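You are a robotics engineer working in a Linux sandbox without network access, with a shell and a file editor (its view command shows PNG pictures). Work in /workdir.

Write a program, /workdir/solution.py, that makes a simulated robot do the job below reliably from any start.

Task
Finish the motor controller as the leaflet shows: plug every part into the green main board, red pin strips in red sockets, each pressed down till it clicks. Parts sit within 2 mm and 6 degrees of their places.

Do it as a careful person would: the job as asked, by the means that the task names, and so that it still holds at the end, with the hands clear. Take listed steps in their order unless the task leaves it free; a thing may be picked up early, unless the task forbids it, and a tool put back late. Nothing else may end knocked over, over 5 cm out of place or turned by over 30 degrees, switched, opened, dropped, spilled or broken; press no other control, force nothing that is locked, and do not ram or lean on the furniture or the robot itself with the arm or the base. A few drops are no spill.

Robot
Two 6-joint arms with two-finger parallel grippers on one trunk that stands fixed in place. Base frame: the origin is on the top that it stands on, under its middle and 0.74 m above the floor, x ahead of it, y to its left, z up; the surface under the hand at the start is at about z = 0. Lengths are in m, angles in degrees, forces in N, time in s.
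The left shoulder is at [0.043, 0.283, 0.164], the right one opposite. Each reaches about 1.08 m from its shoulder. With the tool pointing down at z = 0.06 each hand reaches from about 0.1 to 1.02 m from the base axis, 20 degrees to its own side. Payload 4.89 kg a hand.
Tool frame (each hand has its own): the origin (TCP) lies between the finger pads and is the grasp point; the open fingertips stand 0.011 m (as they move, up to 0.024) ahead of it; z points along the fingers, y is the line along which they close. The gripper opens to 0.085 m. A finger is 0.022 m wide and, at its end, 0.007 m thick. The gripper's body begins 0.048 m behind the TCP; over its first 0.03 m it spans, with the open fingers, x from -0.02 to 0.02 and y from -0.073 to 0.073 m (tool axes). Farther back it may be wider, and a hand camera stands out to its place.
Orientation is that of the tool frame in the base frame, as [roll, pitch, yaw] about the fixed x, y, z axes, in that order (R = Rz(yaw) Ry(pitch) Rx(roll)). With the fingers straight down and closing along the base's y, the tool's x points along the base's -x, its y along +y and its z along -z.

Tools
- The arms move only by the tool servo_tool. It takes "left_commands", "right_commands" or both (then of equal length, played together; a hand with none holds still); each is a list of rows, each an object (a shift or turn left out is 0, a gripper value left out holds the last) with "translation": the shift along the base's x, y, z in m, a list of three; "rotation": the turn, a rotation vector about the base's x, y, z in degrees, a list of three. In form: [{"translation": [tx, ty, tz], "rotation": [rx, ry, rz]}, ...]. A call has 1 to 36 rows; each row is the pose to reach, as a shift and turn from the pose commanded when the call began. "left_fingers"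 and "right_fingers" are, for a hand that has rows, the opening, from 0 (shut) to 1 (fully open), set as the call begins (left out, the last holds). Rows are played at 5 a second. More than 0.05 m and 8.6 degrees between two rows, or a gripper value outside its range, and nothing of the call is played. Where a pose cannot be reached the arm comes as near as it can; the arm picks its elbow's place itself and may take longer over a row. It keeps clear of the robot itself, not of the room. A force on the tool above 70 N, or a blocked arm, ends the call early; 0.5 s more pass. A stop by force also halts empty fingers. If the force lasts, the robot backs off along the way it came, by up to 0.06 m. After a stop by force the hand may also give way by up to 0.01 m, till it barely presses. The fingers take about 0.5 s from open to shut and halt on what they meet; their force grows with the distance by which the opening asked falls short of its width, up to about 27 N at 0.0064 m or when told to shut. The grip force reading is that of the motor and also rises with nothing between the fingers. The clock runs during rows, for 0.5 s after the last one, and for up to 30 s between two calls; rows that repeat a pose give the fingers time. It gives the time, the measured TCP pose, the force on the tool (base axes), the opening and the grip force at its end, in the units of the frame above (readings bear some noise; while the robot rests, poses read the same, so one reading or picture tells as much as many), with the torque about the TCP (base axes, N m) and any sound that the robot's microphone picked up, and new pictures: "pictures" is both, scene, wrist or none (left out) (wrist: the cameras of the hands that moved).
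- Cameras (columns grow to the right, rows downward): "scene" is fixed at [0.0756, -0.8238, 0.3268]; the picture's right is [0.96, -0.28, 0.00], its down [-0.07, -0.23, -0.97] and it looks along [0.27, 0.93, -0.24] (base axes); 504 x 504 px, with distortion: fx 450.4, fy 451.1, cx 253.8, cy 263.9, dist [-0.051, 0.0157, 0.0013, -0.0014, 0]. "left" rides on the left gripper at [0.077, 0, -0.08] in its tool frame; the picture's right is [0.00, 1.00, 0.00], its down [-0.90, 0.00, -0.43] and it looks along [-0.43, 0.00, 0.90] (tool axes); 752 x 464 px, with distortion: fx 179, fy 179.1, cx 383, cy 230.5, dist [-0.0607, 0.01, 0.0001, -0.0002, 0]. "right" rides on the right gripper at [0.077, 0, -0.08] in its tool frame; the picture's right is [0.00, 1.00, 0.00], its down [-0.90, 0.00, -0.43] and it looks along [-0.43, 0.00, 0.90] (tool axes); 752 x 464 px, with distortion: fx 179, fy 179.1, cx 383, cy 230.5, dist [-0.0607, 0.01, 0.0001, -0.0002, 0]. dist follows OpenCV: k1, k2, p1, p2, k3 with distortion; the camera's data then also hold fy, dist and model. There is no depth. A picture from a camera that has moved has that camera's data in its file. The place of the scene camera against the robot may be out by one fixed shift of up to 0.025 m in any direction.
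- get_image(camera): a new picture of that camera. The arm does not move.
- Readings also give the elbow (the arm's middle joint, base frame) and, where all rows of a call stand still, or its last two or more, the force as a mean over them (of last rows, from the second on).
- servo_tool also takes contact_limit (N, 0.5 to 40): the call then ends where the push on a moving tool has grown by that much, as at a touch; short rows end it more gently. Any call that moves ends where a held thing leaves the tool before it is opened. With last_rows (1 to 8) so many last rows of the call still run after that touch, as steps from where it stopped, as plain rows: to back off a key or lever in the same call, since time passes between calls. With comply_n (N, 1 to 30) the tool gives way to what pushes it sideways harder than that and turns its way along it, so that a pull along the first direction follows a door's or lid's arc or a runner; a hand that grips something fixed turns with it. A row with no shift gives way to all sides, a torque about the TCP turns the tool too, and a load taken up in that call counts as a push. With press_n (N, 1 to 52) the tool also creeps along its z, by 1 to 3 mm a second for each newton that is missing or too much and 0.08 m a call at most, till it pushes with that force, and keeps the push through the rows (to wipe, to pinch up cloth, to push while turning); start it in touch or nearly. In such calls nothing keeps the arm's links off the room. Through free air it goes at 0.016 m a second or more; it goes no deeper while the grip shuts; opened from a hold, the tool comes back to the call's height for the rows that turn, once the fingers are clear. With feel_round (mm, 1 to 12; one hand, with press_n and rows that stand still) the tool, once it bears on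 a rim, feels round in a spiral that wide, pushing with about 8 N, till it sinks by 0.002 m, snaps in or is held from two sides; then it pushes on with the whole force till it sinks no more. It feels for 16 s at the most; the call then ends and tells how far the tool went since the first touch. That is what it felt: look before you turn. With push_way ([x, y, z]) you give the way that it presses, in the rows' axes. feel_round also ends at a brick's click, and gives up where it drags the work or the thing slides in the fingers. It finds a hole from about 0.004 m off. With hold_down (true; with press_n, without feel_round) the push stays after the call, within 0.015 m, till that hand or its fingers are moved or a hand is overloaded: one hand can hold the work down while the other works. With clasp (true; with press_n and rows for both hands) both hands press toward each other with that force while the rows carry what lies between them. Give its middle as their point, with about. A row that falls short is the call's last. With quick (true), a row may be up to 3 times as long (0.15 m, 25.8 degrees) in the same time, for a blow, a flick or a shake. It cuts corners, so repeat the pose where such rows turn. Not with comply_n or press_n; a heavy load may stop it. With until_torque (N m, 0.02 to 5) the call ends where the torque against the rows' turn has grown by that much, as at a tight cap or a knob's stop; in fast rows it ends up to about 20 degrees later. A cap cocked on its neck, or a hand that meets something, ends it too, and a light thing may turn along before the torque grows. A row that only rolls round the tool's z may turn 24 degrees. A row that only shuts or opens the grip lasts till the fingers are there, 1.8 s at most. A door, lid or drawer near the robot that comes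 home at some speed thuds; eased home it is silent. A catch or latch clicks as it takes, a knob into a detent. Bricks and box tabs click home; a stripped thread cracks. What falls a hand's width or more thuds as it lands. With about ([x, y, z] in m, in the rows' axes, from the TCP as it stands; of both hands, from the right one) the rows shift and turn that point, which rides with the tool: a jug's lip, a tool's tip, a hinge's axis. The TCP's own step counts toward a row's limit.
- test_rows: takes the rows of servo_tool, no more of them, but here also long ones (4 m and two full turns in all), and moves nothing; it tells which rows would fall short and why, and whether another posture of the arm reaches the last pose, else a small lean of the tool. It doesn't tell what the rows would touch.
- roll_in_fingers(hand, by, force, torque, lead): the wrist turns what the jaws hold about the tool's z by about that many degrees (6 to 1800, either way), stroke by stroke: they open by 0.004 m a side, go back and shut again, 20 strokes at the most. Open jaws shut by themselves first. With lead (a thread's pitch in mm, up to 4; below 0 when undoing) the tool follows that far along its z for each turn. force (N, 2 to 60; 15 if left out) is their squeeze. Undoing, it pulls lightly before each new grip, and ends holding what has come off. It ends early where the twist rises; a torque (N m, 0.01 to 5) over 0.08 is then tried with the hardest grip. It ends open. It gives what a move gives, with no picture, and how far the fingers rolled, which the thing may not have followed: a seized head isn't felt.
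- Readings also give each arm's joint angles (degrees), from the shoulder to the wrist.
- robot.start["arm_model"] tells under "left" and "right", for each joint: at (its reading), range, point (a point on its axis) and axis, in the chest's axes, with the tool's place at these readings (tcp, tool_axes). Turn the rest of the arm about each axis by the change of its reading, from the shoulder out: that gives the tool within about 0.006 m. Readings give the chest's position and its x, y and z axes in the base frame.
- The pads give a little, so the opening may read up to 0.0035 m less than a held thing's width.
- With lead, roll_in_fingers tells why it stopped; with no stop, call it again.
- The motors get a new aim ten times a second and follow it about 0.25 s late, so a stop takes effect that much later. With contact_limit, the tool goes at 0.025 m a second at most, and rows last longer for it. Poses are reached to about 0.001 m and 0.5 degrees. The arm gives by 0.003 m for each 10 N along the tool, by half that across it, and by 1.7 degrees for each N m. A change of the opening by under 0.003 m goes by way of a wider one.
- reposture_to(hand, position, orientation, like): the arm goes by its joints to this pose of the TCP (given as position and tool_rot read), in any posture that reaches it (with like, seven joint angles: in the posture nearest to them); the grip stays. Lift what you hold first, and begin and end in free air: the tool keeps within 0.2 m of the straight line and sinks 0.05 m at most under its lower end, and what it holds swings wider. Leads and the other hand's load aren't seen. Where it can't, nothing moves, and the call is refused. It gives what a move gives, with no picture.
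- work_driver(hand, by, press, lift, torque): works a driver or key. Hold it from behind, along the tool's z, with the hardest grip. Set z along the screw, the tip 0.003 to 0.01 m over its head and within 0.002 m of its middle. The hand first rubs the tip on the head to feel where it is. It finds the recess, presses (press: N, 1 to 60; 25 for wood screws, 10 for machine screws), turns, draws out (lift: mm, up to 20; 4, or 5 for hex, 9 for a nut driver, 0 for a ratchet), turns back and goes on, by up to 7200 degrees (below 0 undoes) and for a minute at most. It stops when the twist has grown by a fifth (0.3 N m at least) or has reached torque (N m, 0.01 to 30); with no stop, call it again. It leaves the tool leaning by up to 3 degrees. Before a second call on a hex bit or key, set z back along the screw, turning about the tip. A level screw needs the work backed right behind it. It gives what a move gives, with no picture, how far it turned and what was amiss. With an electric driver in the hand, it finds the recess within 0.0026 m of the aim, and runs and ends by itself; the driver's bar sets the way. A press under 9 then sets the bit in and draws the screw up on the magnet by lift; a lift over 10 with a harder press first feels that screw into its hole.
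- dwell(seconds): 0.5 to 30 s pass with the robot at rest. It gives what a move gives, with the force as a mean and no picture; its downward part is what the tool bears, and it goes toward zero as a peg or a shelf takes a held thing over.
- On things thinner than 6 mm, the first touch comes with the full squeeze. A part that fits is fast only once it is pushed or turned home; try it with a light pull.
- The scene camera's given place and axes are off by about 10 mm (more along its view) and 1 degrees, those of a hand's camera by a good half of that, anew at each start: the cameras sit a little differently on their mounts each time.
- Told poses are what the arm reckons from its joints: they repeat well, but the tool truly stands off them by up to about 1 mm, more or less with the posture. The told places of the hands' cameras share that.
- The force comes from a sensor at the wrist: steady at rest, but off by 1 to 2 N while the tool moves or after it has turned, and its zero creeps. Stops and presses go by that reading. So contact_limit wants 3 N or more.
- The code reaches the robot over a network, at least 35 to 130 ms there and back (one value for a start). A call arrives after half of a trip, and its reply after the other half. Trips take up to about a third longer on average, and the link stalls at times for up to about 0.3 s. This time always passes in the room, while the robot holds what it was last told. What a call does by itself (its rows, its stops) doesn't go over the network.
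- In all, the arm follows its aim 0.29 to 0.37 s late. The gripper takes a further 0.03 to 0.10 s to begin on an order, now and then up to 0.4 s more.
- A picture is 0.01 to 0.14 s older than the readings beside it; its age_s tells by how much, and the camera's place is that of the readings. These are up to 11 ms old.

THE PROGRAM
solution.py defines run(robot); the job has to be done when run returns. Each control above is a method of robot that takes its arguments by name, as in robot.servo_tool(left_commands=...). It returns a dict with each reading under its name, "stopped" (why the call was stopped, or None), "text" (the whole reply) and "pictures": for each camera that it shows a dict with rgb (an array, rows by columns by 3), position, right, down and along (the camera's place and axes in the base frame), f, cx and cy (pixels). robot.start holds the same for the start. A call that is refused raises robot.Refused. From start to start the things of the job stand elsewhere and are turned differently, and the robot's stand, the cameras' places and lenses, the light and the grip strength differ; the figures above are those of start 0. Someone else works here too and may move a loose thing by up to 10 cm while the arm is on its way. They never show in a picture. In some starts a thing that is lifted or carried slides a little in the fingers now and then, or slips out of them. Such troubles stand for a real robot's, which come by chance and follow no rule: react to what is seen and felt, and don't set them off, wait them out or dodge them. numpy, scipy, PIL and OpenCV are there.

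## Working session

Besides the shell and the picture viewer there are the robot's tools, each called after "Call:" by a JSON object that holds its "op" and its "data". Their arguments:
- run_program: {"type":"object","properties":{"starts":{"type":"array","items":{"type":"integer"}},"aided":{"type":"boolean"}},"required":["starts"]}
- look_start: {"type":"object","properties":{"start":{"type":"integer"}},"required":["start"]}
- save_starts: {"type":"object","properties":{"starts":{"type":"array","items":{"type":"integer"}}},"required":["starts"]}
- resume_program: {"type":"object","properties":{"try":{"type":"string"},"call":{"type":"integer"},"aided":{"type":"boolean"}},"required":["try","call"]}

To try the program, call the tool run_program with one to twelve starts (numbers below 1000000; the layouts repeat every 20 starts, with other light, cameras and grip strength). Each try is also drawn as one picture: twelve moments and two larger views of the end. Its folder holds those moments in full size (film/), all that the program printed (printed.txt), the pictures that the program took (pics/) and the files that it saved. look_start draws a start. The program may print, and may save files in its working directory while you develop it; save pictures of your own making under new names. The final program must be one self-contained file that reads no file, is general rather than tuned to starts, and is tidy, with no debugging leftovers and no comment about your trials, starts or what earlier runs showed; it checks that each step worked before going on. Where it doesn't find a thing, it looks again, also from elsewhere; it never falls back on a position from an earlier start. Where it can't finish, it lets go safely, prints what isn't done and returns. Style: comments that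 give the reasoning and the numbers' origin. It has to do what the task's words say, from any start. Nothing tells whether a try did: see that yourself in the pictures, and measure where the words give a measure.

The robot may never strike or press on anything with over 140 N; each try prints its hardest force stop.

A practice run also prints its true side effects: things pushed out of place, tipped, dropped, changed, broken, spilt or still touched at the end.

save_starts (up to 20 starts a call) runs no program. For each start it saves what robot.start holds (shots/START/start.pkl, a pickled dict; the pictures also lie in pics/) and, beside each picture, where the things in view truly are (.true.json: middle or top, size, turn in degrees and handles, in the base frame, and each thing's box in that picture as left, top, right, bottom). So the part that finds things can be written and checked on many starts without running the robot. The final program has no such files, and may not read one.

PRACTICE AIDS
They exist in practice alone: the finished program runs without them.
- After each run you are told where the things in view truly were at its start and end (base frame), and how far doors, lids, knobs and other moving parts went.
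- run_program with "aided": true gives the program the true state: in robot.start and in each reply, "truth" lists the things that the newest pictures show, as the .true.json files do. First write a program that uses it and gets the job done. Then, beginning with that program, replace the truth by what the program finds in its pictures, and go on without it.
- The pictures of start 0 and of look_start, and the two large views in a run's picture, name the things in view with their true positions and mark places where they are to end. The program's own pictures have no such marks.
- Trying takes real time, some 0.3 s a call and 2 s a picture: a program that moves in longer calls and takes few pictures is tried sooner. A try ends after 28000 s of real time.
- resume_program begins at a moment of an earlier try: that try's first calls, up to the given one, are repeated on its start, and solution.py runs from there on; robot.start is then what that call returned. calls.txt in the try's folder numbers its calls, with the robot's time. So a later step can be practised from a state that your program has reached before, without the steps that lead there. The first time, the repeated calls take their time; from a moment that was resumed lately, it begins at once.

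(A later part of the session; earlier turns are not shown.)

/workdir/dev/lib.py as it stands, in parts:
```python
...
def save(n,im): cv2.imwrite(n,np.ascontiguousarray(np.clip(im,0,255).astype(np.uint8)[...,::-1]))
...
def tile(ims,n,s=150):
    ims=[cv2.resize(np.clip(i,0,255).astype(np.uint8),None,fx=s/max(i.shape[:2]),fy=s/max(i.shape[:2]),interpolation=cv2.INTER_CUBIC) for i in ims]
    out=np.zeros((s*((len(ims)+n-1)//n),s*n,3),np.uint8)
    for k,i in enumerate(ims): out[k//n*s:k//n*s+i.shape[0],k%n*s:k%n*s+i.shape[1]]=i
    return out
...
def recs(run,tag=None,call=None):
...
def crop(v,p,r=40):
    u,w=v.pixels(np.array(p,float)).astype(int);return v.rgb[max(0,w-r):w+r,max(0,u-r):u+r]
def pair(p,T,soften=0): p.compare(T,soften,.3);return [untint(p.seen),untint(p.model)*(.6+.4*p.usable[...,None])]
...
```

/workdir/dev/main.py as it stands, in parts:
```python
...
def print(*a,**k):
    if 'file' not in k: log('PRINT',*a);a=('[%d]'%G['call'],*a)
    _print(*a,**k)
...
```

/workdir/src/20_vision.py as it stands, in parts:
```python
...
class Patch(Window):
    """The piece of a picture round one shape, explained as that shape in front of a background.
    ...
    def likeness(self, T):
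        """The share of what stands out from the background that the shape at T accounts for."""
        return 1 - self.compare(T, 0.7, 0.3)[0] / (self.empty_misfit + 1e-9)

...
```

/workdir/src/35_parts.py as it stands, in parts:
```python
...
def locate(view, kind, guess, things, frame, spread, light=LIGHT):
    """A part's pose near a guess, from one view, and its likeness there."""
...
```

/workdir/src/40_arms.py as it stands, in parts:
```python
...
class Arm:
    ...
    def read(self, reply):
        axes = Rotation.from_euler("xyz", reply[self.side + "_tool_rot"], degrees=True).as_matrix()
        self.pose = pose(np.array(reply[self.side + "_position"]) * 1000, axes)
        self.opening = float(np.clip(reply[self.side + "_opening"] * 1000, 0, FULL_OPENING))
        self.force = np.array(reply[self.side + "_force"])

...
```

```bash
cd /workdir; cat src/60*.py; cat dev/sum.sh dev/f.sh dev/ed.py
```

```text
# ------------------------------------------------------------------ the job

PUSH = 30                # N, enough for the stiffest socket
ATTEMPTS = 8             # at one socket before going on to the next
ROUNDS = 3               # over all sockets that aren't done
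SETBACKS = (Trouble, ValueError, cv2.error)      # the last two come of fits to pictures that show nothing of use


class Job:
    def __init__(self, robot):
        self.rig = Rig(robot)
        self.bench = Bench(self.rig)
        self.board = self.bench.board
        self.upset = False       # whether something went wrong since the table was last looked over

    # ---- taking hold

    def close_on(self, choice, kind, part):
        """Goes the last bit to a grip, shuts the fingers and makes sure by their opening that they have the part."""
        arm, goal = choice.arm, part @ choice.tool
        touched = self.rig.go(arm, goal @ shift(z=2 - HOVER), goal, contact_limit=TOUCH + 1)
        if apart(goal, arm.pose)[0] > 2.5:
            raise Trouble("the fingers met something on their way to it")
        if not touched and hand_shape(choice.grasp.width).foot(goal) < ground_height(self.bench.things(), part[:3, 3]) + 0.8:
            self.rig.creep(arm, shift(z=-2) @ goal)      # tips that aren't right down ride over a flat part
        self.rig.grip(arm, 0)
        if abs(arm.opening - choice.grasp.width) > 2.2:
            raise Trouble("the fingers didn't get it as planned")
        # The pads centre and square the part; along them it stays where it was.
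        x, _, z = (inv(arm.pose) @ goal)[:3, 3]
        arm.load = Load(kind, shift(x, 0, z) @ inv(choice.tool), arm.opening)

    def confirm(self, arm, lump):
        """The part's pose as the hand that is about to take it sees it."""
        if arm.blind:
            return lump.pose
        view, kind = self.rig.look(arm), lump.kind
        seen, likeness = locate(view, kind, lump.pose, self.bench.things(lump), pose(), (3, 3, 2, 0.3, 0.3, 4))
        moved = drift(view, kind, lump.pose, seen, UP)
        if likeness < lump.likeness - 0.7 or np.linalg.norm(moved) > 5:
            raise Trouble("it no longer lies where it was")
        return placed(seen, lump.place + moved) @ shift(*-kind.shape.middle)

    def shove(self, arm, start, end):
        self.bench.travel(arm, shift(z=HOVER) @ start, 0)
        if not self.rig.go(arm, start, contact_limit=TOUCH):
            self.rig.creep(arm, end)

    def pick(self, planner, lump):
        """Lifts a loose part; returns the arm that has it."""
        choice = planner.for_lump(lump)
        if not choice:
            self.shove(*planner.shove(lump))
            raise Trouble("there was no room to grip it, so it was pushed aside")
        arm = choice.arm
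        planner.tried[arm, choice.grasp] += 1
        self.bench.travel(arm, lump.pose @ choice.tool @ shift(z=-HOVER), choice.grasp.width + 2 * PLAY)
        self.close_on(choice, lump.kind, self.confirm(arm, lump))
        unloaded = min(arm.force[2], 0)              # more than 0 is the tips' push on the ground
        self.rig.go(arm, shift(z=3) @ arm.aim)
        if unloaded - arm.force[2] > TOUCH + 1:      # no part weighs more than 0.2 N
            self.pull_out(arm, unloaded)
        self.bench.forget(lump)
        self.rig.go(arm, shift(z=10) @ arm.aim, arm.raised(arm.aim))
        return arm

    def pull_out(self, arm, unloaded):
        """Draws out a part that sticks in a holder, while the other hand keeps the mat from coming along."""
        rig, other = self.rig, self.rig.other(arm)
        load, arm.load = arm.load, None              # should this fail, the part is let go where it is
        foothold = self.bench.foothold(arm)
        self.bench.travel(other, foothold, 0, alone=False)
        rig.creep(other, shift(z=-16) @ foothold)
        rig.play({other: [other.aim] * 3}, None, dict(press_n=20, push_way=[0, 0, -1], hold_down=True))
        for _ in range(8):
            rig.go(arm, shift(z=1.5) @ arm.aim)
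        stuck = unloaded - arm.force[2] > TOUCH + 1
        if stuck:
            rig.go(arm, shift(z=-12) @ arm.aim)
        else:
            arm.load = load
        rig.go(other, shift(z=HOVER) @ other.pose)
        self.bench.park(other)
        if stuck:
            raise Trouble("it is stuck")

    def hand_over(self, planner, give):
        giver, take, load = give.arm, give.taker, give.arm.load
        part = planner.meeting({giver: give.tool, take.arm: take.tool})
        planner.tried[take.arm, take.grasp] += 1
        self.bench.travel(giver, part @ give.tool)
        self.bench.travel(take.arm, part @ take.tool @ shift(z=-100), take.grasp.width + 2 * PLAY, alone=False)
        self.rig.go(take.arm, part @ take.tool @ shift(z=-HOVER))
        view = self.rig.look(take.arm)
        part = giver.pose @ load.pose
        seen, likeness = locate(view, load.kind, part, self.bench.things(), giver.pose, (2, 2, 2, 0.5, 3, 0.5), SHADE)
        if likeness > 0.2 and not take.arm.blind:
            part = shift(*drift(view, load.kind, part, seen, (part - view.pose)[:3, 3])) @ part
        self.close_on(take, load.kind, part)
        take.arm.load.inspected = load.inspected
        self.let_go(giver, 100)
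        self.bench.park(giver)
        return take.arm

    def let_go(self, arm, back):
        arm.load = None
        self.rig.grip(arm, arm.opening + 2 * LET_GO)
        self.rig.go(arm, arm.aim @ shift(z=-8), arm.aim @ shift(z=-20), arm.aim @ shift(z=-back))

    def inspect(self, arm):
        """Shows the part to the other hand's camera, side on from 47 mm, to read its yaw off pins or wire holes."""
        looker, load = self.rig.other(arm), arm.load
        closing = heading(inv(load.pose) @ turn(z=90))
        for place in self.bench.clear_places()[:100]:
            middle = shift(*place[:2], 175)
            eye = middle @ turn(x=45 * arm.sign) @ turn(z=-90 * arm.sign) @ DOWN
            way = [eye @ shift(-130, 0, -40), eye @ shift(-75, 0, 32 - looker.camera.mount[2, 3])]     # fingers under the part
            # The gap between the fingers faces the camera, give or take 36 degrees.
            tools = min(([middle @ turn(x=-45 * arm.sign) @ turn(z=half + yaw - closing) @ inv(load.pose) for yaw in row(5, 18)]
                         for half in (0, 180)), key=lambda pair: sum(tilt(T) + 99 * (not self.bench.allows(arm, T)) for T in pair))
            if all(self.bench.allows(looker, T) for T in way) and all(self.bench.allows(arm, T) for T in tools):
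                break
        else:
            raise Trouble("there is no place to look at it")
        self.bench.travel(arm, tools[0])
        self.bench.travel(looker, way[0], 0, alone=False)
        self.rig.go(looker, way[1])
        shows = []
        for tool in tools:
            self.rig.go(arm, tool)
            shows.append((self.rig.look(looker), arm.pose @ load.pose))
        self.rig.go(looker, way[0])
        yaw = pin_yaw(shows) if load.kind.reversible else hole_yaw(shows)
        load.inspected = yaw is not None
        # A buzzer that shows no pins below has them on its other end.
        load.pose = load.pose @ turn(z=yaw) if load.inspected else twins(load.kind, load.pose)[-1]

    # ---- plugging in

    def plug(self, arm, site):
        """Sets the pins in the socket, presses and lets go."""
        load, rig = arm.load, self.rig

        def above(height):
            return self.board.seat(site) @ shift(z=height) @ inv(load.pose)

        def to_go():
            return (arm.pose - above(0))[2, 3]

        def hover(height):
            if span(above(height)[:3, 3], arm.aim[:3, 3]) > 5:
                self.bench.travel(arm, above(height))
            else:
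                rig.go(arm, above(height))

        def sight(height):
            if arm.blind:
                return self.bench.look_at_board()
            hover(height)
            if not self.bench.follow_board([rig.look(arm).masked((load.kind.shape, arm.pose @ load.pose))]):
                self.bench.look_at_board(arm)        # a leaning hand may hide most of the board

        rig.clicked = False
        sight(40)
        for reach in (2.5, 3.5, 4.5):
            sight(PIN + 8)
            hover(PIN + 4)
            if abs(arm.opening - load.width) > 2.2:
                raise Trouble("it has shifted in the fingers")
            rig.creep(arm, above(-1))
            touch = to_go()
            if not rig.clicked and touch > 3.5:      # the pins stand on the socket, beside their holes
                rig.press(arm, 12, feel_round=reach)
            beside = span(arm.pose[:3, 3], above(0)[:3, 3]) > reach + 0.7     # they slid off the socket's outer edge
            if rig.clicked or to_go() < max(3.5, touch - 2.5) and not beside:
                break
            rig.go(arm, shift(z=PIN) @ arm.aim)
        else:
            raise Trouble("its pins didn't find the socket")
        if not rig.clicked:
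            rig.press(arm, PUSH)
        self.let_go(arm, 45)

    def seen_in(self, site, view, yaw=0):
        """The part fitted to a view of its socket: how far it is off, by how much it is turned, and its likeness."""
        seat = self.board.seat(site) @ turn(z=yaw)
        around = [*self.bench.things()[:2], (self.board.shape(without=site), self.board.pose)]
        seen, likeness = locate(view, site.kind, seat, around, seat, (2, 2, 2, 1, 1, 4))
        return np.linalg.norm(drift(view, site.kind, seat, seen, UP)), abs(heading(inv(seat) @ seen)), likeness

    def stands_in(self, site, view, slack):
        off, _, likeness = self.seen_in(site, view)
        return off < slack and likeness > -0.8       # over an empty socket it is below -0.9

    def check_seat(self, site, slack):
        """A socket centres its part to a mm; one whose pins went down beside it may click too, but stands farther off."""
        view = self.bench.look_at_board()
        off, turned, likeness = self.seen_in(site, view)
        if off > slack or turned > 5 or not site.kind.reversible and self.seen_in(site, view, 180)[2] > likeness + 0.1:
            self.rig.clicked = False
            raise Trouble("it sits badly and is taken out again")

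    def push_home(self, site):
        """Presses a part that stands in its socket down with shut fingers, which also levels it, and feels its height."""
        shape, rig = site.kind.shape, self.rig
        top = shape.high[(np.abs(shape.low + shape.high)[:, :2] < 10).all(1), 2].max()
        seat = self.board.seat(site)
        tools = [(arm, tool_down(*seat[:2, 3], SOCKET_TOP + top + tip_depth(0), heading(seat) + yaw))
                 for arm in rig.arms for yaw in range(0, 360, 90)]
        arm, tool = min(tools, key=lambda pair: (not self.bench.allows(*pair), sum(apart(pair[0].aim, pair[1]))))
        self.bench.travel(arm, shift(z=HOVER) @ tool, 0)
        rig.go(arm, shift(z=PIN + 2) @ tool, contact_limit=TOUCH + 1)
        rig.creep(arm, shift(z=-4.5) @ tool)
        if not -3 < (arm.pose - tool)[2, 3] < PIN + 2:
            rig.clicked = False
            raise Trouble("it isn't in its socket")
        rig.press(arm, PUSH)
        if not rig.clicked or (arm.pose - tool)[2, 3] > 2:
            raise Trouble("it doesn't click down into its socket")
        rig.go(arm, shift(z=HOVER) @ tool)

    def set_down(self, arm):
        """Lays the held part on a clear place of the mat."""
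        shape = arm.load.kind.shape
        for place in self.bench.clear_places():
            T = shift(*place - apply(arm.aim @ arm.load.pose, shape.middle)) @ arm.aim
            T = shift(z=MAT_TOP + 0.5 - min(shape.foot(T @ arm.load.pose), hand_shape(arm.opening, LET_GO).foot(T))) @ T
            if self.bench.allows(arm, T):
                self.bench.travel(arm, shift(z=15) @ T)
                self.rig.go(arm, T, contact_limit=TOUCH)
                return self.let_go(arm, HOVER)
        raise Trouble("there is no place to lay it down")

    def clear(self, arm):
        if arm.load:
            self.set_down(arm)
        elif apart(arm.aim, arm.rest)[0] > 5:
            self.let_go(arm, HOVER)
        self.bench.park(arm)

    def recover(self):
        """Ends with both hands empty and out of the way."""
        arms = sorted(self.rig.arms, key=lambda arm: (arm.load is not None, -arm.aim[2, 3]))
        for arm in arms:
            try:
                self.clear(arm)
            except Trouble:      # it may be hemmed in by the other arm: it gives way, and has its turn again below
                with suppress(Trouble):
                    self.rig.go(arm, shift(z=40) @ arm.aim, shift(0, 60 * arm.sign, 70) @ arm.aim)
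        for arm in arms:
            self.clear(arm)

    def bring(self, planner, lump):
        """Takes a loose part to the socket, through as many hands and looks as it needs."""
        arm = self.pick(planner, lump)
        for _ in range(6):
            choice = planner.for_load(arm)
            if choice.taker:
                arm = self.hand_over(planner, choice)
            elif lump.kind.hides_yaw and not arm.load.inspected:
                self.inspect(arm)
            else:
                return self.plug(arm, planner.site)
        raise Trouble("no grip on it suits the socket")

    def fill(self, site):
        """Works on one socket till its part is felt to be home; after each setback it takes stock anew."""
        planner, rig, pushed = Planner(self.bench, site), self.rig, False
        rig.clicked, rig.last_held = site.filled, None
        for attempt in range(ATTEMPTS):
            try:
                if self.upset:
                    self.recover()
                    self.bench.survey()
                    self.upset = False
                if not rig.clicked:
                    if pushed:
                        self.bench.examine(self.board.seat(site)[:3, 3], site.kind)
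                    lump = self.bench.find(site.kind, rig.last_held)
                    if pushed or not lump.enters(self.board.seat(site)):
                        self.bring(planner, lump)
                        if not rig.clicked and not self.stands_in(site, self.bench.look_at_board(), 3.5):
                            raise Trouble("it doesn't stand in its socket")
                    self.bench.forget(lump)
                pushed = site.filled = True
                self.push_home(site)
                self.check_seat(site, 1.3 + 0.6 * attempt / ATTEMPTS)
                site.done = True
                return
            except SETBACKS as trouble:
                print(f"{site.kind.name}: {trouble}")
                site.filled, self.upset = rig.clicked, True

    def get_ready(self):
        for attempt in range(4):
            try:
                self.bench.learn(attempt)
                return True
            except SETBACKS as trouble:
                print(f"first look: {trouble}")
        return False

    def check_board(self):
        """Looks whether every part is still in its socket; those in doubt, or all after a pop, are pressed again."""
        try:
            self.recover()
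            view = self.bench.look_at_board()
            for site in self.board.sites:
                site.done = site.done and not self.rig.popped and self.stands_in(site, view, 2)
            self.rig.popped = False
        except SETBACKS as trouble:
            print(f"last look: {trouble}")
            self.upset = True

    def run(self):
        sites = self.board.sites
        for number in range(ROUNDS if self.get_ready() else 0):
            if number:
                self.check_board()
            if all(site.done for site in sites):
                break
            for site in sites:
                if not site.done:
                    self.fill(site)
        for _ in range(3):
            try:
                self.recover()
                break
            except SETBACKS as trouble:
                print(f"clearing the hands: {trouble}")
        missing = [site.kind.name for site in sites if not site.done]
        print("Not plugged in: " + ", ".join(missing) if missing else "All parts are plugged in.")


def run(robot):
    Job(robot).run()
#!/bin/bash
for r in /workdir/runs/$1*; do echo "$(basename $r): $(grep -h 'VERDICT\|END cpu\|Error' $r/log.txt | tr '\n' ' ' | sed 's/  */ /g')"; done
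#!/bin/bash
# f.sh run pattern before after [width]
grep -B$3 -A${4:-0} "$2" /workdir/runs/$1/log.txt | sed "s/{'contact_limit': /{cl/; s/'press_n': /pn/; s/'feel_round': /fr/; s/  */ /g; s/\[ /[/g; s/ \]/]/g; s/stopped in row [0-9]* ([a-z]* hand): //" | cut -c1-${5:-150}; echo
def edit(p,*pairs):
    import glob
    p=glob.glob('/workdir/src/%s*'%p)[0] if p[0].isdigit() else p
    s=open(p).read()
    for a,b in pairs:
        if isinstance(a,tuple):
            i=s.index(a[0]);j=s.index(a[1],i+1) if a[1] else len(s);s=s[:i]+b+s[j:]
        else:
            assert s.count(a)==1,(p,a,s.count(a));s=s.replace(a,b)
    open(p,'w').write(s)
```

```bash
cd /workdir; cp -r src /tmp/src_024; dev/sum.sh 024; dev/f.sh 024_start27 "sits badly" 6 0 | head -60; dev/f.sh 024_start24 "sits badly" 16 0
```

```text
024_start14: [426 801] VERDICT ok [426 801] END cpu 86 s, mem 257 MB 
024_start15: [635 1193] VERDICT ok [635 1193] END cpu 133 s, mem 257 MB 
024_start24: [816 1528] VERDICT ok [816 1528] END cpu 215 s, mem 278 MB 
024_start27: [1071 1930] VERDICT ok [1071 1930] END cpu 222 s, mem 264 MB 
024_start33: [536 1027] VERDICT ['red blade fuse [-1.6 0.4 -0.4] y1 t0'] [536 1027] END cpu 117 s, mem 373 MB 
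024_start39: [445 848] VERDICT ok [445 848] END cpu 100 s, mem 252 MB 
024_start40: [441 814] VERDICT ok [441 814] END cpu 83 s, mem 317 MB 
[204 369] l {cl5} [269.3 93. 72.2] F [-0.5, 0.7, 0.1] op 0.0 
[205 372] l {cl4} [269.5 92.7 65.6] F [0.1, 0.0, 0.2] op 0.0 ['TOUCH']
[206 373] l {pn30} [269.8 92.6 62.8] F [-5.0, 3.4, 30.5] op 0.0 ['heard: snap']
[208 376] home 64.5
[210 377] board [283.7 89.8 33.2] h-171.4 l0.0
[210 377] seen_in like -0.10 [-0.6 3.1 0.] [-0.6 0.1 -0.8] TRUE d[0.2 0.7 -0.7] y-171 t0 h-171 l0
[210 377] PRINT radio module: it sits badly and is taken out again
--
[262 467] l {cl5} [269. 92.8 72.7] F [-0.4, -0.3, 0.4] op 0.0 
[263 471] l {cl4} [269.3 92.6 63.9] F [-0.2, -0.2, 0.5] op 0.0 ['TOUCH']
[264 472] l {pn30} [269.1 92.8 62.7] F [-6.1, 6.1, 31.4] op 0.0 
[266 475] home 64.6
[268 480] board [284. 90. 33.1] h-171.4 l0.1
[268 480] seen_in like -0.01 [-0.6 3.2 0.] [-0.7 0.1 -0.1] TRUE d[0.5 0.7 -0.7] y-171 t0 h-171 l0
[268 480] PRINT radio module: it sits badly and is taken out again
--
[572 1052] l {cl5} [269.9 93. 72.5] F [0.0, 0.6, 0.5] op 0.0 
[573 1056] l {cl4} [270. 92.8 64.] F [0.0, -0.1, 0.3] op 0.0 ['TOUCH']
[574 1058] l {pn30} [270.3 92.9 62.9] F [-6.8, 5.4, 30.9] op 0.0 
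[576 1060] home 64.5
[578 1062] board [284.4 89.6 33.5] h-171.3 l0.4
[578 1062] seen_in like -0.00 [-0.4 2.6 0.] [-0.7 0.1 -0.6] TRUE d[-0.1 0.5 -1.1] y-171 t1 h-171 l0
[578 1062] PRINT radio module: it sits badly and is taken out again
--
[630 1157] l {cl5} [269.7 93. 72.5] F [-0.1, -0.1, 0.1] op 0.0 
[631 1160] l {cl4} [270. 92.4 64.9] F [0.3, 0.2, 0.7] op 0.0 ['TOUCH']
[632 1162] l {pn30} [270.2 92.3 62.9] F [-6.0, 5.2, 31.2] op 0.0 
[634 1164] home 64.6
[636 1170] board [284.6 89.6 33.4] h-171.3 l0.3
[636 1170] seen_in like -0.04 [-0.6 2.6 0.] [-0.6 0.1 -2.7] TRUE d[0.1 0.4 -0.9] y-171 t0 h-171 l0
[636 1170] PRINT radio module: it sits badly and is taken out again
--
[782 1412] l {cl5} [270.2 92.1 72.9] F [-0.1, 0.4, 0.0] op 0.0 
[783 1416] l {cl4} [270.6 91.8 63.8] F [0.4, 0.2, 0.6] op 0.0 ['TOUCH']
[784 1418] l {pn30} [270.6 91.9 62.9] F [-5.5, 5.2, 28.8] op 0.0 
[786 1420] home 64.3
[788 1421] board [285.3 89.3 33.5] h-171.2 l0.3
[788 1421] seen_in like -0.04 [-0.4 2. 0.] [-0.5 0. -0.7] TRUE d[-0.3 0.2 -1.1] y-171 t0 h-171 l0
[788 1421] PRINT radio module: it sits badly and is taken out again
--
[841 1524] l {cl4} [270.5 91.7 64.9] F [0.3, 0.0, 0.7] op 0.0 ['TOUCH']
[842 1526] l {pn30} [270.8 91.8 63.] F [-6.5, 5.3, 28.8] op 0.0 
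[844 1528] home 64.3
[846 1534] board [285.4 89.4 33.7] h-171.2 l0.4
[846 1534] seen_in like -0.46 [0. 0.5 0.] [-0.3 -0.1 1.1] TRUE d[0. 1.2 -1.3] y-171 t1 h-171 l0
[846 1534] seen_in like -0.16 [-0.4 3.1 -0.] [-0.1 0.1 2.9] TRUE d[-0. -1.2 -1.3] y-171 t1 h9 l0
[846 1534] PRINT radio module: it sits badly and is taken out again
--
[899 1617] l {cl5} [271. 91.9 72.4] F [-0.4, 0.1, 0.7] op 0.0 
[900 1620] l {cl4} [271. 91.8 63.7] F [0.2, -0.1, 0.2] op 0.0 ['TOUCH']
[901 1622] l {pn30} [271. 91.6 62.7] F [-6.6, 5.5, 31.5] op 0.0 
[903 1624] home 64.7
[905 1626] board [285.5 89.4 33.4] h-171.2 l0.4
[905 1626] seen_in like -0.42 [-0.9 4.1 0.] [-0.6 0.3 -2.] TRUE d[0.1 1.2 -0.9] y-171 t1 h-171 l0
[905 1626] PRINT radio module: it sits badly and is taken out again
--
[958 1727] r {cl5} [271.1 92.3 73.] F [-0.1, -0.2, 0.0] op 0.0 
[959 1730] r {cl4} [271.1 92.5 65.] F [0.1, 0.3, 0.6] op 0.0 ['TOUCH']
[960 1732] r {pn30} [270.6 92.9 62.8] F [-7.3, -8.5, 31.2] op 0.0 
[962 1734] home 64.4
[82 156] confirm like 0.74 [0.6 0.3 0.] [-0. 0. 0.1] TRUE d[0.9 0.5 0.5] y73 t0 h72 l0
[83 158] r {cl5} [436.7 105.4 45.5] F [0.4, 0.0, 0.0] op 16.8 
[84 160] r [436.6 105.3 45.5] F [-0.1, -0.1, 0.0] op 8.8 
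[86 162] for_load Rx9/0[-0. 1.2 7.1] (-0.1)
[88 168] board [333.8 71.5 33.4] h-90.8 l0.2
[90 169] board [334. 71.8 33.5] h-90.8 l0.3
[92 173] r {cl4} [368.9 91.3 70.3] F [-0.3, -0.1, 1.6] op 8.8 ['TOUCH']
[93 178] r {pn12, fr2.5} [366.3 89.8 64.2] F [0.3, 0.0, 0.4] op 8.8 ['the right tool went since the first touch: [-0.0027, -0.0017, -0.0057]', 'it san
[94 180] r {pn30} [366.6 90.2 63.7] F [-5.1, -3.5, 30.1] op 8.8 ['heard: snap']
[98 186] r [367.1 91.3 101.6] F [0.4, -1.4, 0.1] op 0.0 
[99 188] r {cl5} [367.1 91.5 80.4] F [-0.6, 1.5, 0.4] op 0.0 
[100 192] r {cl4} [367. 91.5 72.] F [0.1, 0.7, 0.6] op 0.0 ['TOUCH']
[101 193] r {pn30} [367.5 91.9 71.6] F [-6.0, -5.6, 30.4] op 0.0 
[103 195] home 70.8
[106 203] board [334. 71.8 33.] h-90.9 l0.1
[106 203] seen_in like 0.55 [1.8 -1. 0.] [-0.1 0.2 1.8] TRUE d[1.3 -0.3 -0.5] y-90 t0 h-91 l0
[106 203] PRINT stepper driver: it sits badly and is taken out again
```

```bash
cd /workdir; cat dev/lib.py; cat dev/fin.py
```

```text
import os;os.environ['OPENBLAS_NUM_THREADS']='1'
import glob,pickle,time,sys
for _f in sorted(glob.glob('/workdir/src/*.py')): exec(compile(open(_f).read(),_f,'exec'))
np.set_printoptions(precision=2,suppress=True,linewidth=170)
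def save(n,im): cv2.imwrite(n,np.ascontiguousarray(np.clip(im,0,255).astype(np.uint8)[...,::-1]))
def untint(t): return t@np.linalg.inv(TINT).T
def tile(ims,n,s=150):
    ims=[cv2.resize(np.clip(i,0,255).astype(np.uint8),None,fx=s/max(i.shape[:2]),fy=s/max(i.shape[:2]),interpolation=cv2.INTER_CUBIC) for i in ims]
    out=np.zeros((s*((len(ims)+n-1)//n),s*n,3),np.uint8)
    for k,i in enumerate(ims): out[k//n*s:k//n*s+i.shape[0],k%n*s:k%n*s+i.shape[1]]=i
    return out
def tcp(o,h): return pose(np.array(o[h+'_position'])*1e3,Rotation.from_euler('xyz',o[h+'_tool_rot'],degrees=True).as_matrix())
def moved(s,x,y,z=0): return Shape([(p,l+[x,y,z],h+[x,y,z],r) for p,l,h,r in s.solids])
def tune(make,x,groups,its=3,d=.25,spread=(2,2,2,3,3,3),sig=1.):
    """groups: list of [patches,pose]; joint GN over shape numbers and poses by finite differences"""
    names=list(x);v=np.array([x[k] for k in names],float);v0=v.copy()
    def sh(v): return make(**dict(zip(names,v)))
    def res(P,s,T):
        r=[]
        for p in P: p.shape=s;p.compare(T,0,.02);r.append(((p.seen-p.model)*p.usable[...,None]).reshape(-1,3))
        return np.vstack(r)
    for it in range(its):
        H=np.eye(len(v))*(NOISE/sig)**2;g=H@(v0-v);s0=sh(v);S=[(sh(v+e*d),sh(v-e*d)) for e in np.eye(len(v))]
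        for G in groups:
            P=G[0]
            for p in P:p.shape=s0
            G[1]=T=refine(P,G[1],spread,firm=.02).pose;r=res(P,s0,T);w=np.repeat((1+(r*r).sum(1)/OUTLIER**2)**-.5,3)
            J=np.array([(res(P,b,T)-res(P,a,T)).ravel()/2/d for a,b in S]+[(res(P,s0,nudged(T,-e))-res(P,s0,nudged(T,e))).ravel()/2/e.max() for e in np.diag([.25]*3+[1]*3)])
            A=(J*w)@J.T;b=(J*w)@r.ravel();n=len(v);A[n:,n:]+=np.diag(NOISE**2/np.square(spread));K=A[:n,n:]@np.linalg.inv(A[n:,n:])
            H+=A[:n,:n]-K@A[n:,:n];g+=b[:n]-K@b[n:]
        v=v+np.clip(np.linalg.solve(H,g),-1,1)
    for G in groups: res(G[0],sh(v),G[1])
    return {k:round(float(a),2) for k,a in zip(names,v)}
def mkview(o,h,cam): return View(o['pictures'][h],cam,[(hand_shape(o[k+'_opening']*1e3),tcp(o,k)) for k in ('left','right')])
def load7(s):
    o=pickle.load(open(f'/workdir/runs/007_start{s}/out.pkl','rb'));c=pickle.load(open(f'/workdir/dev/cal_007_start{s}.pkl','rb'))
    cams={h:Camera(c[h][0]) for h in c};o['cams']=cams;o['board']=c['left'][1]
    o['S']=[mkview(r,h,cams[h]) for r in o['survey'] for h in cams]
    o['things']=list({(t['name'],tuple(t['centre'])):t for r in o['survey'] for t in r['truth']}.values())
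    return o
def recs(run,tag=None,call=None):
    f=open(f'/workdir/runs/{run}/rec.pkl','rb')
    calls=[l for l in open(f'/workdir/runs/{run}/calls.txt') if 'servo_tool' in l or 'get_image' in l]
    pics=dict(zip([i+1 for i,l in enumerate(calls) if 'get_image' in l],sorted(glob.glob(f'/workdir/runs/{run}/pics/*.png'),key=lambda p:int(p.split('/')[-1].split('_')[0]))[3:]))
    def fat(x):
        if isinstance(x,tuple) and x and isinstance(x[0],str):
            if x[0]=='view':
                v=View.__new__(View);v.__dict__.update(x[2]);v.camera=Camera(x[3],x[4]);v.hands=[tuple(h) for h in fat(x[5])];v.number=x[1]
                v.rgb=cv2.imread(pics[x[1]])[...,::-1].copy();return v
            if x[0]=='shape': return Shape(list(zip(*x[1:])))
            return [k for k in KINDS if k.name==x[1]][0]
        return [fat(y) for y in x] if isinstance(x,list) else x
    while True:
        try: t,c,a,truth=pickle.load(f)
        except (EOFError,pickle.UnpicklingError): return
        if tag in (None,t) and (call is None or c in np.atleast_1d(call)): yield c,fat(a),truth
def crop(v,p,r=40):
    u,w=v.pixels(np.array(p,float)).astype(int);return v.rgb[max(0,w-r):w+r,max(0,u-r):u+r]
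def pair(p,T,soften=0): p.compare(T,soften,.3);return [untint(p.seen),untint(p.model)*(.6+.4*p.usable[...,None])]
def pic(run,call):
    calls=[l for l in open(f'/workdir/runs/{run}/calls.txt') if 'servo_tool' in l or 'get_image' in l]
    pics=dict(zip([i+1 for i,l in enumerate(calls) if 'get_image' in l],sorted(glob.glob(f'/workdir/runs/{run}/pics/*.png'),key=lambda p:int(p.split('/')[-1].split('_')[0]))[3:]))
    return cv2.imread(pics[call])[...,::-1]
def fileview(f,cam=None,opening=25):
    import json
    d=json.load(open(f[:-3]+'json'));d['rgb']=cv2.imread(f)[...,::-1].copy();v=View(d,cam or Camera(),[])
    v.hands=[(hand_shape(opening),v.told@inv(pose(CAMERA,np.array([[0,1,0],[-.9026,0,-.4305],[-.4305,0,.9026]]).T)))];return v
import re,glob,sys,numpy as np
for f in sorted(sum((glob.glob('/workdir/runs/%s*/log.txt'%a) for a in sys.argv[1:]),[])):
    L=[l for l in open(f) if 'stands_in' in l or 'seen_in' in l][-11:]
    if len(L)==11:
        print(f[14:-8].ljust(12),' '.join('%4.1f,%4.1f'%tuple(np.array(re.search(r'like \S+ \[(.*?)\]',l)[1].split(),float)[:2]) for l in L))
```

```bash
cd /workdir; cat > dev/t15.py <<'E'
exec(open('/workdir/dev/lib.py').read())
ims=[]
for c,a,tr in recs('024_start27','locate',[210,846]):
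    view,kind,guess,things,frame,spread=a[:6]
    things=[tuple(t) for t in things]
    T,l=locate(view,kind,guess,things,frame,spread)
    p=Patch(view,kind.shape,T,things,5);ims+=pair(p,T)
    p=Patch(view,kind.shape,guess,things,5);ims+=pair(p,guess)[1:]
    ims.append(crop(view,guess[:3,3],90))
    print(c,l,p.likeness(guess))
save('o.png',tile(ims,4,300))
E
python3 dev/t15.py
```

```text
210 -0.1049809641159829 -0.7395244453622705
846 -0.459124063315723 -0.44260104180676985
846 -0.16318569396137828 -1.2467598298551081
```

View /workdir/o.png

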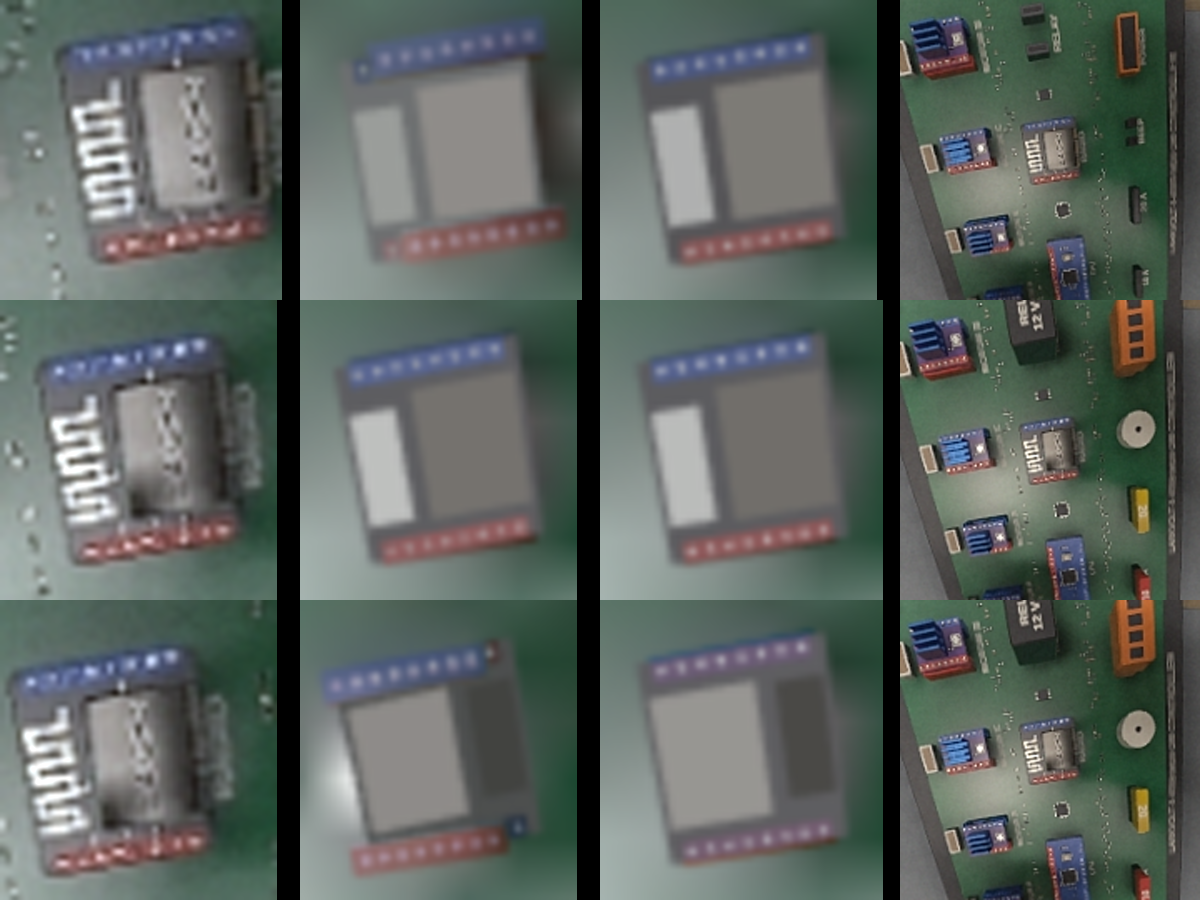

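```bash
cd /workdir; python3 dev/fin.py 024; dev/f.sh 024_start24 "FILL buzzer" 0 75 170
```

```text
024_start14   0.1, 0.2  0.0, 0.0  0.0, 0.1 -0.0, 0.1  0.1, 0.0  0.1, 0.0  0.0,-0.0 -0.1,-0.2 -0.8,-0.2  0.0, 0.3  0.1,-0.2
024_start15  -0.1, 0.2  0.0,-0.1  0.1, 0.1  0.1,-0.0 -0.0,-0.1  0.1, 0.0 -0.2, 0.2 -0.0,-0.0  0.0,-0.0 -0.1, 0.0  0.1,-0.1
024_start24  -0.0, 0.1  0.0,-0.1 -0.1,-0.1 -0.2,-0.4 -0.2, 0.2  0.0,-0.0  0.2,-0.1 -0.1, 0.0  0.2,-0.2 -0.0,-0.2 -0.1, 0.7
024_start27  -0.9, 4.1 -0.5, 2.9 -0.3, 0.8  1.0,-0.5 -0.3, 0.1  0.0,-0.0 -0.2,-0.0 -0.4,-0.2 -0.0, 0.1  0.0,-0.1  0.1,-0.1
024_start33   0.1, 0.1  0.3,-0.2 -0.0, 0.2  0.1, 0.1 -0.0,-0.0 -0.2, 0.1  0.1, 0.0 -0.1,-0.1  0.1,-0.1 -0.1, 0.0  0.0,-0.1
024_start39   0.1,-0.0  0.1,-0.3  0.0, 0.1  0.1,-0.0  0.1,-0.3  0.2, 0.2 -0.1, 0.3 -0.4,-0.1 -0.0, 0.0 -0.1, 0.0  0.1,-0.1
024_start40   0.0, 0.1  0.0, 0.1  0.0, 0.1  0.0, 0.1  0.3,-0.1  0.1,-0.0  0.0, 0.0 -0.5,-0.0 -0.6, 0.0 -0.1, 0.2 -0.0,-0.2
[429 803] FILL buzzer (17, -42)
[429 803] for_lump Rx14/0[2.3 -3.9 1.5] (-0.7)
[432 813] confirm like 0.85 [-0.4 0.7 0.] [-0. -0. 0.4] TRUE d[0.2 1.1 0.6] y160 t0 h-162 l0
[433 815] r {cl5} [200.3 27.1 39.9] F [-0.2, -1.1, -0.8] op 22.8 
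[434 816] r [200.3 27.1 40.1] F [0.2, -0.9, -0.3] op 13.6 
[436 819] for_load Rx14/0[2.3 -4. 1.7] (-0.2)
[439 832] l [440.4 66.7 111.6] F [0.8, 1.8, -0.2] op 0.0 
[451 842] yaw None
[451 842] PRINT buzzer: it can't be brought to its socket as it is held
[456 863] r {cl4} [442.9 -69.5 38.7] F [0.3, 0.4, -0.3] op 13.6 
[471 878] board [333.8 71.7 32.8] h-90.8 l0.2
[471 878] stock 14 mat [329.4 72.4 -0.1] h-90.6 l0.0 leaf [524. 80. 0.] h0.0 l60.0
[478 891] identify [451.3 -57.7 14.9] buzzer like 0.59 [454.2 -56.6 14.9] h-73.0 l90.0 TRUE d[-2.8 2.3 0.1] y-164 t90
[478 891] for_lump Rx14/90[-0. -5.2 -5.] > Ly14/30[-7.1 0. 8.2] (-4.1)
[480 902] confirm like 0.49 [-0.2 -0.2 0.] [-0. 0. -1.8] TRUE d[-2.8 2.3 0.1] y-164 t90 h-73 l90
[481 904] r {cl5} [458.9 -56.1 34.2] F [-0.4, -0.6, 0.6] op 22.4 
[482 905] r [458.9 -55.3 34.4] F [-0.6, -0.2, 0.3] op 17.2 
[482 905] PRINT buzzer: the fingers didn't get it as planned
[497 924] board [334.2 72. 33.2] h-90.8 l0.1
[497 924] stock 11 mat [329.5 71.3 -0.1] h-90.6 l0.0 leaf [524. 80. 0.] h0.0 l60.0
[504 936] identify [452.5 -60.4 14.9] buzzer like 0.77 [450.3 -55.8 15.1] h-164.9 l90.7 TRUE d[0.1 0.2 -0.1] y-166 t90
[504 936] for_lump Ly14/45[0.5 -0.3 1.9] (-3.7)
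[507 948] confirm like 0.75 [0.4 -1.3 0.] [0. -0. 1.] TRUE d[0.1 0.2 -0.1] y-166 t90 h-165 l91
[508 951] l {cl5} [455.3 -75.9 33.3] F [0.1, 0.1, 1.3] op 22.0 
[509 952] l {cl4} [455.3 -76. 33.3] F [-0.7, 0.2, 0.7] op 22.0 ['TOUCH']
[510 953] l [455.3 -76. 33.3] F [-0.7, -0.1, 0.0] op 13.6 
[512 956] for_load Ly14/45[1. -0.6 2.] (-1.2)
[514 967] r [440.2 -174.5 112.] F [-2.7, -1.4, 0.5] op 0.0 
[526 977] yaw -42
[526 977] PRINT buzzer: it can't be brought to its socket as it is held
[531 1006] l {cl4} [451.7 -53.8 40.1] F [0.6, -0.5, 2.6] op 13.6 
[546 1022] board [334. 72.1 32.7] h-90.8 l0.2
[546 1022] stock 31 mat [329.1 72.2 -0.1] h-90.6 l0.0 leaf [524. 78. 0.] h0.0 l60.0
[553 1036] identify [432.8 -49.6 14.9] buzzer like 0.78 [432. -56.8 14.8] h11.2 l87.5 TRUE d[-0.6 0.3 0.1] y8 t90
[553 1036] for_lump Lx14/90[2.6 4.5 -5.] > Ry14/30[5.9 -3.4 8.6] (-4.1)
[556 1050] confirm like 0.81 [-0.3 -0. 0.] [0. 0. -1.9] TRUE d[-0.6 0.3 0.1] y8 t90 h11 l88
[557 1052] l {cl5} [432.6 -62.8 34.1] F [0.8, 1.1, -0.5] op 22.4 
[558 1054] l [432.6 -62.8 34.4] F [0.6, 0.8, -0.1] op 13.6 
[560 1056] for_load Lx14/90[-2.3 -4. -5.2] > Ry14/30[7.3 -4.2 8.9] (-3.1)
[564 1068] hand_over like 0.84 [0. -0.6 -0.5] [0. -0.1 0.] TRUE d[-0.3 0. 0.] y-108 t55 h62 l52
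[565 1071] r {cl5} [455.2 -67.9 108.5] F [-0.3, 0.0, 0.8] op 22.0 
[566 1072] r [455.2 -68. 108.7] F [-0.6, 0.7, 1.1] op 13.6 
[569 1078] for_load Ry14/30[6.8 -3.9 9.] (-0.6)
[571 1089] l [439.9 66.1 111.8] F [1.1, 2.2, -2.1] op 0.0 
[583 1099] yaw None
[583 1099] PRINT buzzer: it can't be brought to its socket as it is held
[588 1121] r {cl4} [437.3 -66.8 39.1] F [0.3, 0.1, -0.4] op 13.6 
[603 1138] board [333.7 71.9 32.8] h-90.8 l0.2
[603 1138] stock 8 mat [329.5 72.3 -0.2] h-90.6 l0.0 leaf [524. 80. 0.] h0.0 l60.0
[610 1150] identify [449.8 -57.5 14.8] buzzer like 0.80 [448. -53.1 14.9] h7.8 l90.6 TRUE d[-0.5 0.5 0.2] y-170 t90
[610 1150] for_lump Ry14/90[-3.6 -2.1 -6.5] > Lx14/15[3.6 -6.3 7.3] (-4.3)
[612 1160] confirm like 0.86 [-0.1 0. 0.] [0. 0. 1.] TRUE d[-0.5 0.5 0.2] y-170 t90 h8 l91
[613 1162] r {cl5} [442.8 -47.2 35.] F [0.9, -0.3, -0.3] op 22.4 
[614 1163] r {cl4} [442.9 -47.2 35.] F [0.3, 0.5, 0.1] op 22.4 ['TOUCH']
[615 1164] r [442.9 -47.2 34.9] F [-0.1, 0.1, 0.4] op 13.6 
[617 1167] for_load Ry14/90[-3.6 -2.1 -6.8] > Lx14/15[3. -5.3 5.9] (-2.7)
[621 1181] hand_over like 0.34 [0.7 -0.8 -1.4] [-0. -2.6 0.] TRUE d[1.4 0.1 -1.4] y-75 t47 h-124 l47
[622 1183] l {cl5} [434.7 -37.2 106.7] F [-0.2, 0.4, 0.5] op 22.0 
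[623 1184] l [434.7 -37.1 106.7] F [-0.4, 0.8, 0.7] op 13.6 
[626 1192] for_load Lx14/15[3.2 -5.5 5.4] (-0.3)
[628 1203] r [440.5 -174. 111.3] F [0.7, -3.3, -0.1] op 0.0 
[640 1213] yaw 39
[640 1213] for_load Lx14/15[-1. -6.3 5.4] (-0.5)
[644 1227] board [334.2 71.3 33.2] h-90.9 l0.2
[646 1229] board [334. 71.3 33.1] h-90.9 l0.1
[648 1233] l {cl4} [292.2 55.2 67.4] F [0.9, 1.5, -0.8] op 13.6 ['TOUCH']
[649 1236] l {pn12, fr2.5} [292.5 55.4 62.9] F [0.4, 0.5, 0.4] op 13.6 ['the left tool went since the first touch: [0.0002, 0.0002, -0.0008]', 'heard: snap', 'it sank and
[652 1241] l [292.2 55.1 98.5] F [-0.2, -0.4, 0.3] op 0.0 
[653 1243] l {cl5} [291.2 55.7 76.1] F [0.3, 0.4, 0.2] op 0.0 
[654 1246] l {cl4} [291.9 55.1 68.1] F [-0.7, 0.4, 1.2] op 0.0 ['TOUCH']
[655 1248] l {pn30} [292.3 54.5 67.6] F [-6.4, 5.5, 30.1] op 0.0 
[657 1250] home 68.3
[659 1256] board [334. 71.5 33.] h-90.9 l0.1
[659 1256] seen_in like 0.91 [-0.1 0.1 0.] [-0.3 -0.1 1.6] TRUE d[0.1 0.2 0.5] y-89 t0 h-91 l0
[659 1256] FILL terminal block (50, -42)
[666 1266] identify [316.6 -243.5 14.8] termin like 0.88 [314.6 -244.2 13.8] h-54.4 l0.0 TRUE d[-0.6 0.2 0.3] y-54 t0
--
[783 1470] FILL buzzer (17, -42)
[784 1473] l [291.9 54.9 98.5] F [-0.1, 0.0, -0.3] op 0.0 
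[785 1475] l {cl5} [292. 55. 76.2] F [-0.7, -0.6, 0.0] op 0.0 
[786 1478] l {cl4} [292.1 54.8 68.2] F [0.1, 0.5, 1.0] op 0.0 ['TOUCH']
[787 1480] l {pn30} [292.1 54.5 67.8] F [-5.3, 5.9, 28.2] op 0.0 
[789 1482] home 68.2
[791 1484] board [334.3 71.3 33.1] h-90.9 l0.1
[791 1484] seen_in like 0.88 [-0.1 0.1 -0.] [-0.2 -0.2 1.2] TRUE d[-0.1 -0.1 0.4] y-89 t0 h-91 l0
[791 1484] FILL terminal block (50, -42)
[792 1487] l [291. 22. 102.4] F [0.4, -0.1, 0.3] op 0.0 
[793 1488] l {cl5} [291.3 21.9 80.5] F [0.3, -0.1, -0.7] op 0.0 
[794 1492] l {cl4} [291.2 21.9 72.9] F [-0.7, 0.2, 1.0] op 0.0 ['TOUCH']
[795 1493] l {pn30} [291.3 21.6 72.7] F [-6.4, 6.0, 29.6] op 0.0 
[797 1495] home 73.1
[799 1497] board [334.2 71.6 32.9] h-90.8 l0.2
[799 1497] seen_in like 0.72 [0.2 -0.2 0.] [-0.6 -0.6 -0.1] TRUE d[0.2 0.5 0.2] y-91 t0 h-91 l0
[799 1497] seen_in like 0.59 [-0.1 -0.1 -0.] [1.9 0.5 -0.6] TRUE d[-0.2 -0.5 0.2] y-91 t0 h89 l0
[804 1508] board [334.1 71.3 33.] h-90.8 l0.1
[804 1508] seen_in like 0.53 [-0.1 0.1 -0.] [-0. 0.2 0.1] TRUE d[-0.2 0. 0.5] y-91 t0 h-91 l0
[804 1508] seen_in like 0.48 [0. 0.2 -0.] [-0.2 0.2 -0.7] TRUE d[-0.2 0.6 0.4] y-91 t0 h-91 l0
[804 1508] seen_in like 0.55 [-0. 0.1 -0.] [-0. -0.2 -1.4] TRUE d[-0.2 0.2 0.4] y-91 t0 h-91 l0
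[804 1508] seen_in like 0.56 [0. -0.1 0.] [0. 0. -0.4] TRUE d[-0.2 0.8 0.3] y-91 t0 h-91 l0
[804 1508] seen_in like 0.52 [-0.1 -0.1 0.] [-0. -0.2 0.] TRUE d[0.3 0.2 0.1] y-91 t0 h-91 l0
[804 1508] seen_in like -1.35 [-0.2 -0.4 0.] [-0.2 -0. -1.3] TRUE d[-0.6 0.1 -0.6] y-91 t0 h-91 l0
[804 1508] seen_in like 0.51 [-0.2 0.2 -0.] [0. 0.4 0.6] TRUE d[-0.6 0.8 0.4] y-91 t0 h-91 l0
[804 1508] seen_in like 0.80 [0. -0. -0.] [-0.3 -0.5 -0.6] TRUE d[-0.1 0. -0.1] y-91 t0 h-91 l0
[804 1508] seen_in like 0.74 [0.2 -0.1 0.] [-0.1 -0.4 -0.] TRUE d[-0.1 0.6 -0.2] y89 t0 h-91 l0
[804 1508] seen_in like 0.91 [-0.1 0. 0.] [-0.1 -0.2 0.5] TRUE d[-0.1 0.1 0.5] y-89 t0 h-91 l0
[804 1508] seen_in like 0.68 [0.2 -0.2 0.] [-0.9 -0.8 -0.1] TRUE d[-0.1 0.6 0.2] y-91 t0 h-91 l0
[804 1508] FILL radio module (14, -5)
[805 1510] l [328.8 57.5 94.3] F [-0.6, 0.2, -0.1] op 0.0 
[806 1512] l {cl5} [329.1 57.4 72.2] F [-0.2, 0.0, 0.2] op 0.0 
[807 1516] l {cl4} [328.9 57.2 63.4] F [0.3, 0.0, 0.6] op 0.0 ['TOUCH']
[808 1517] l {pn30} [329.2 57.2 62.7] F [-5.7, 5.5, 29.4] op 0.0 
[810 1520] home 64.4
[812 1521] board [334.3 71.4 33.2] h-90.9 l0.1
[812 1521] seen_in like -1.42 [-0. -0.2 0.] [-0.2 -0.1 -0.4] TRUE d[-0.6 0.9 -0.8] y-91 t0 h-91 l0
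[812 1521] seen_in like -3.42 [-0.1 0.7 0.] [0.2 -0.1 0.] TRUE d[0.6 -0.9 -0.8] y-91 t0 h89 l0
[815 1528] PRINT All parts are plugged in.
[816 1528] VERDICT ok
[816 1528] END cpu 215 s, mem 278 MB
```

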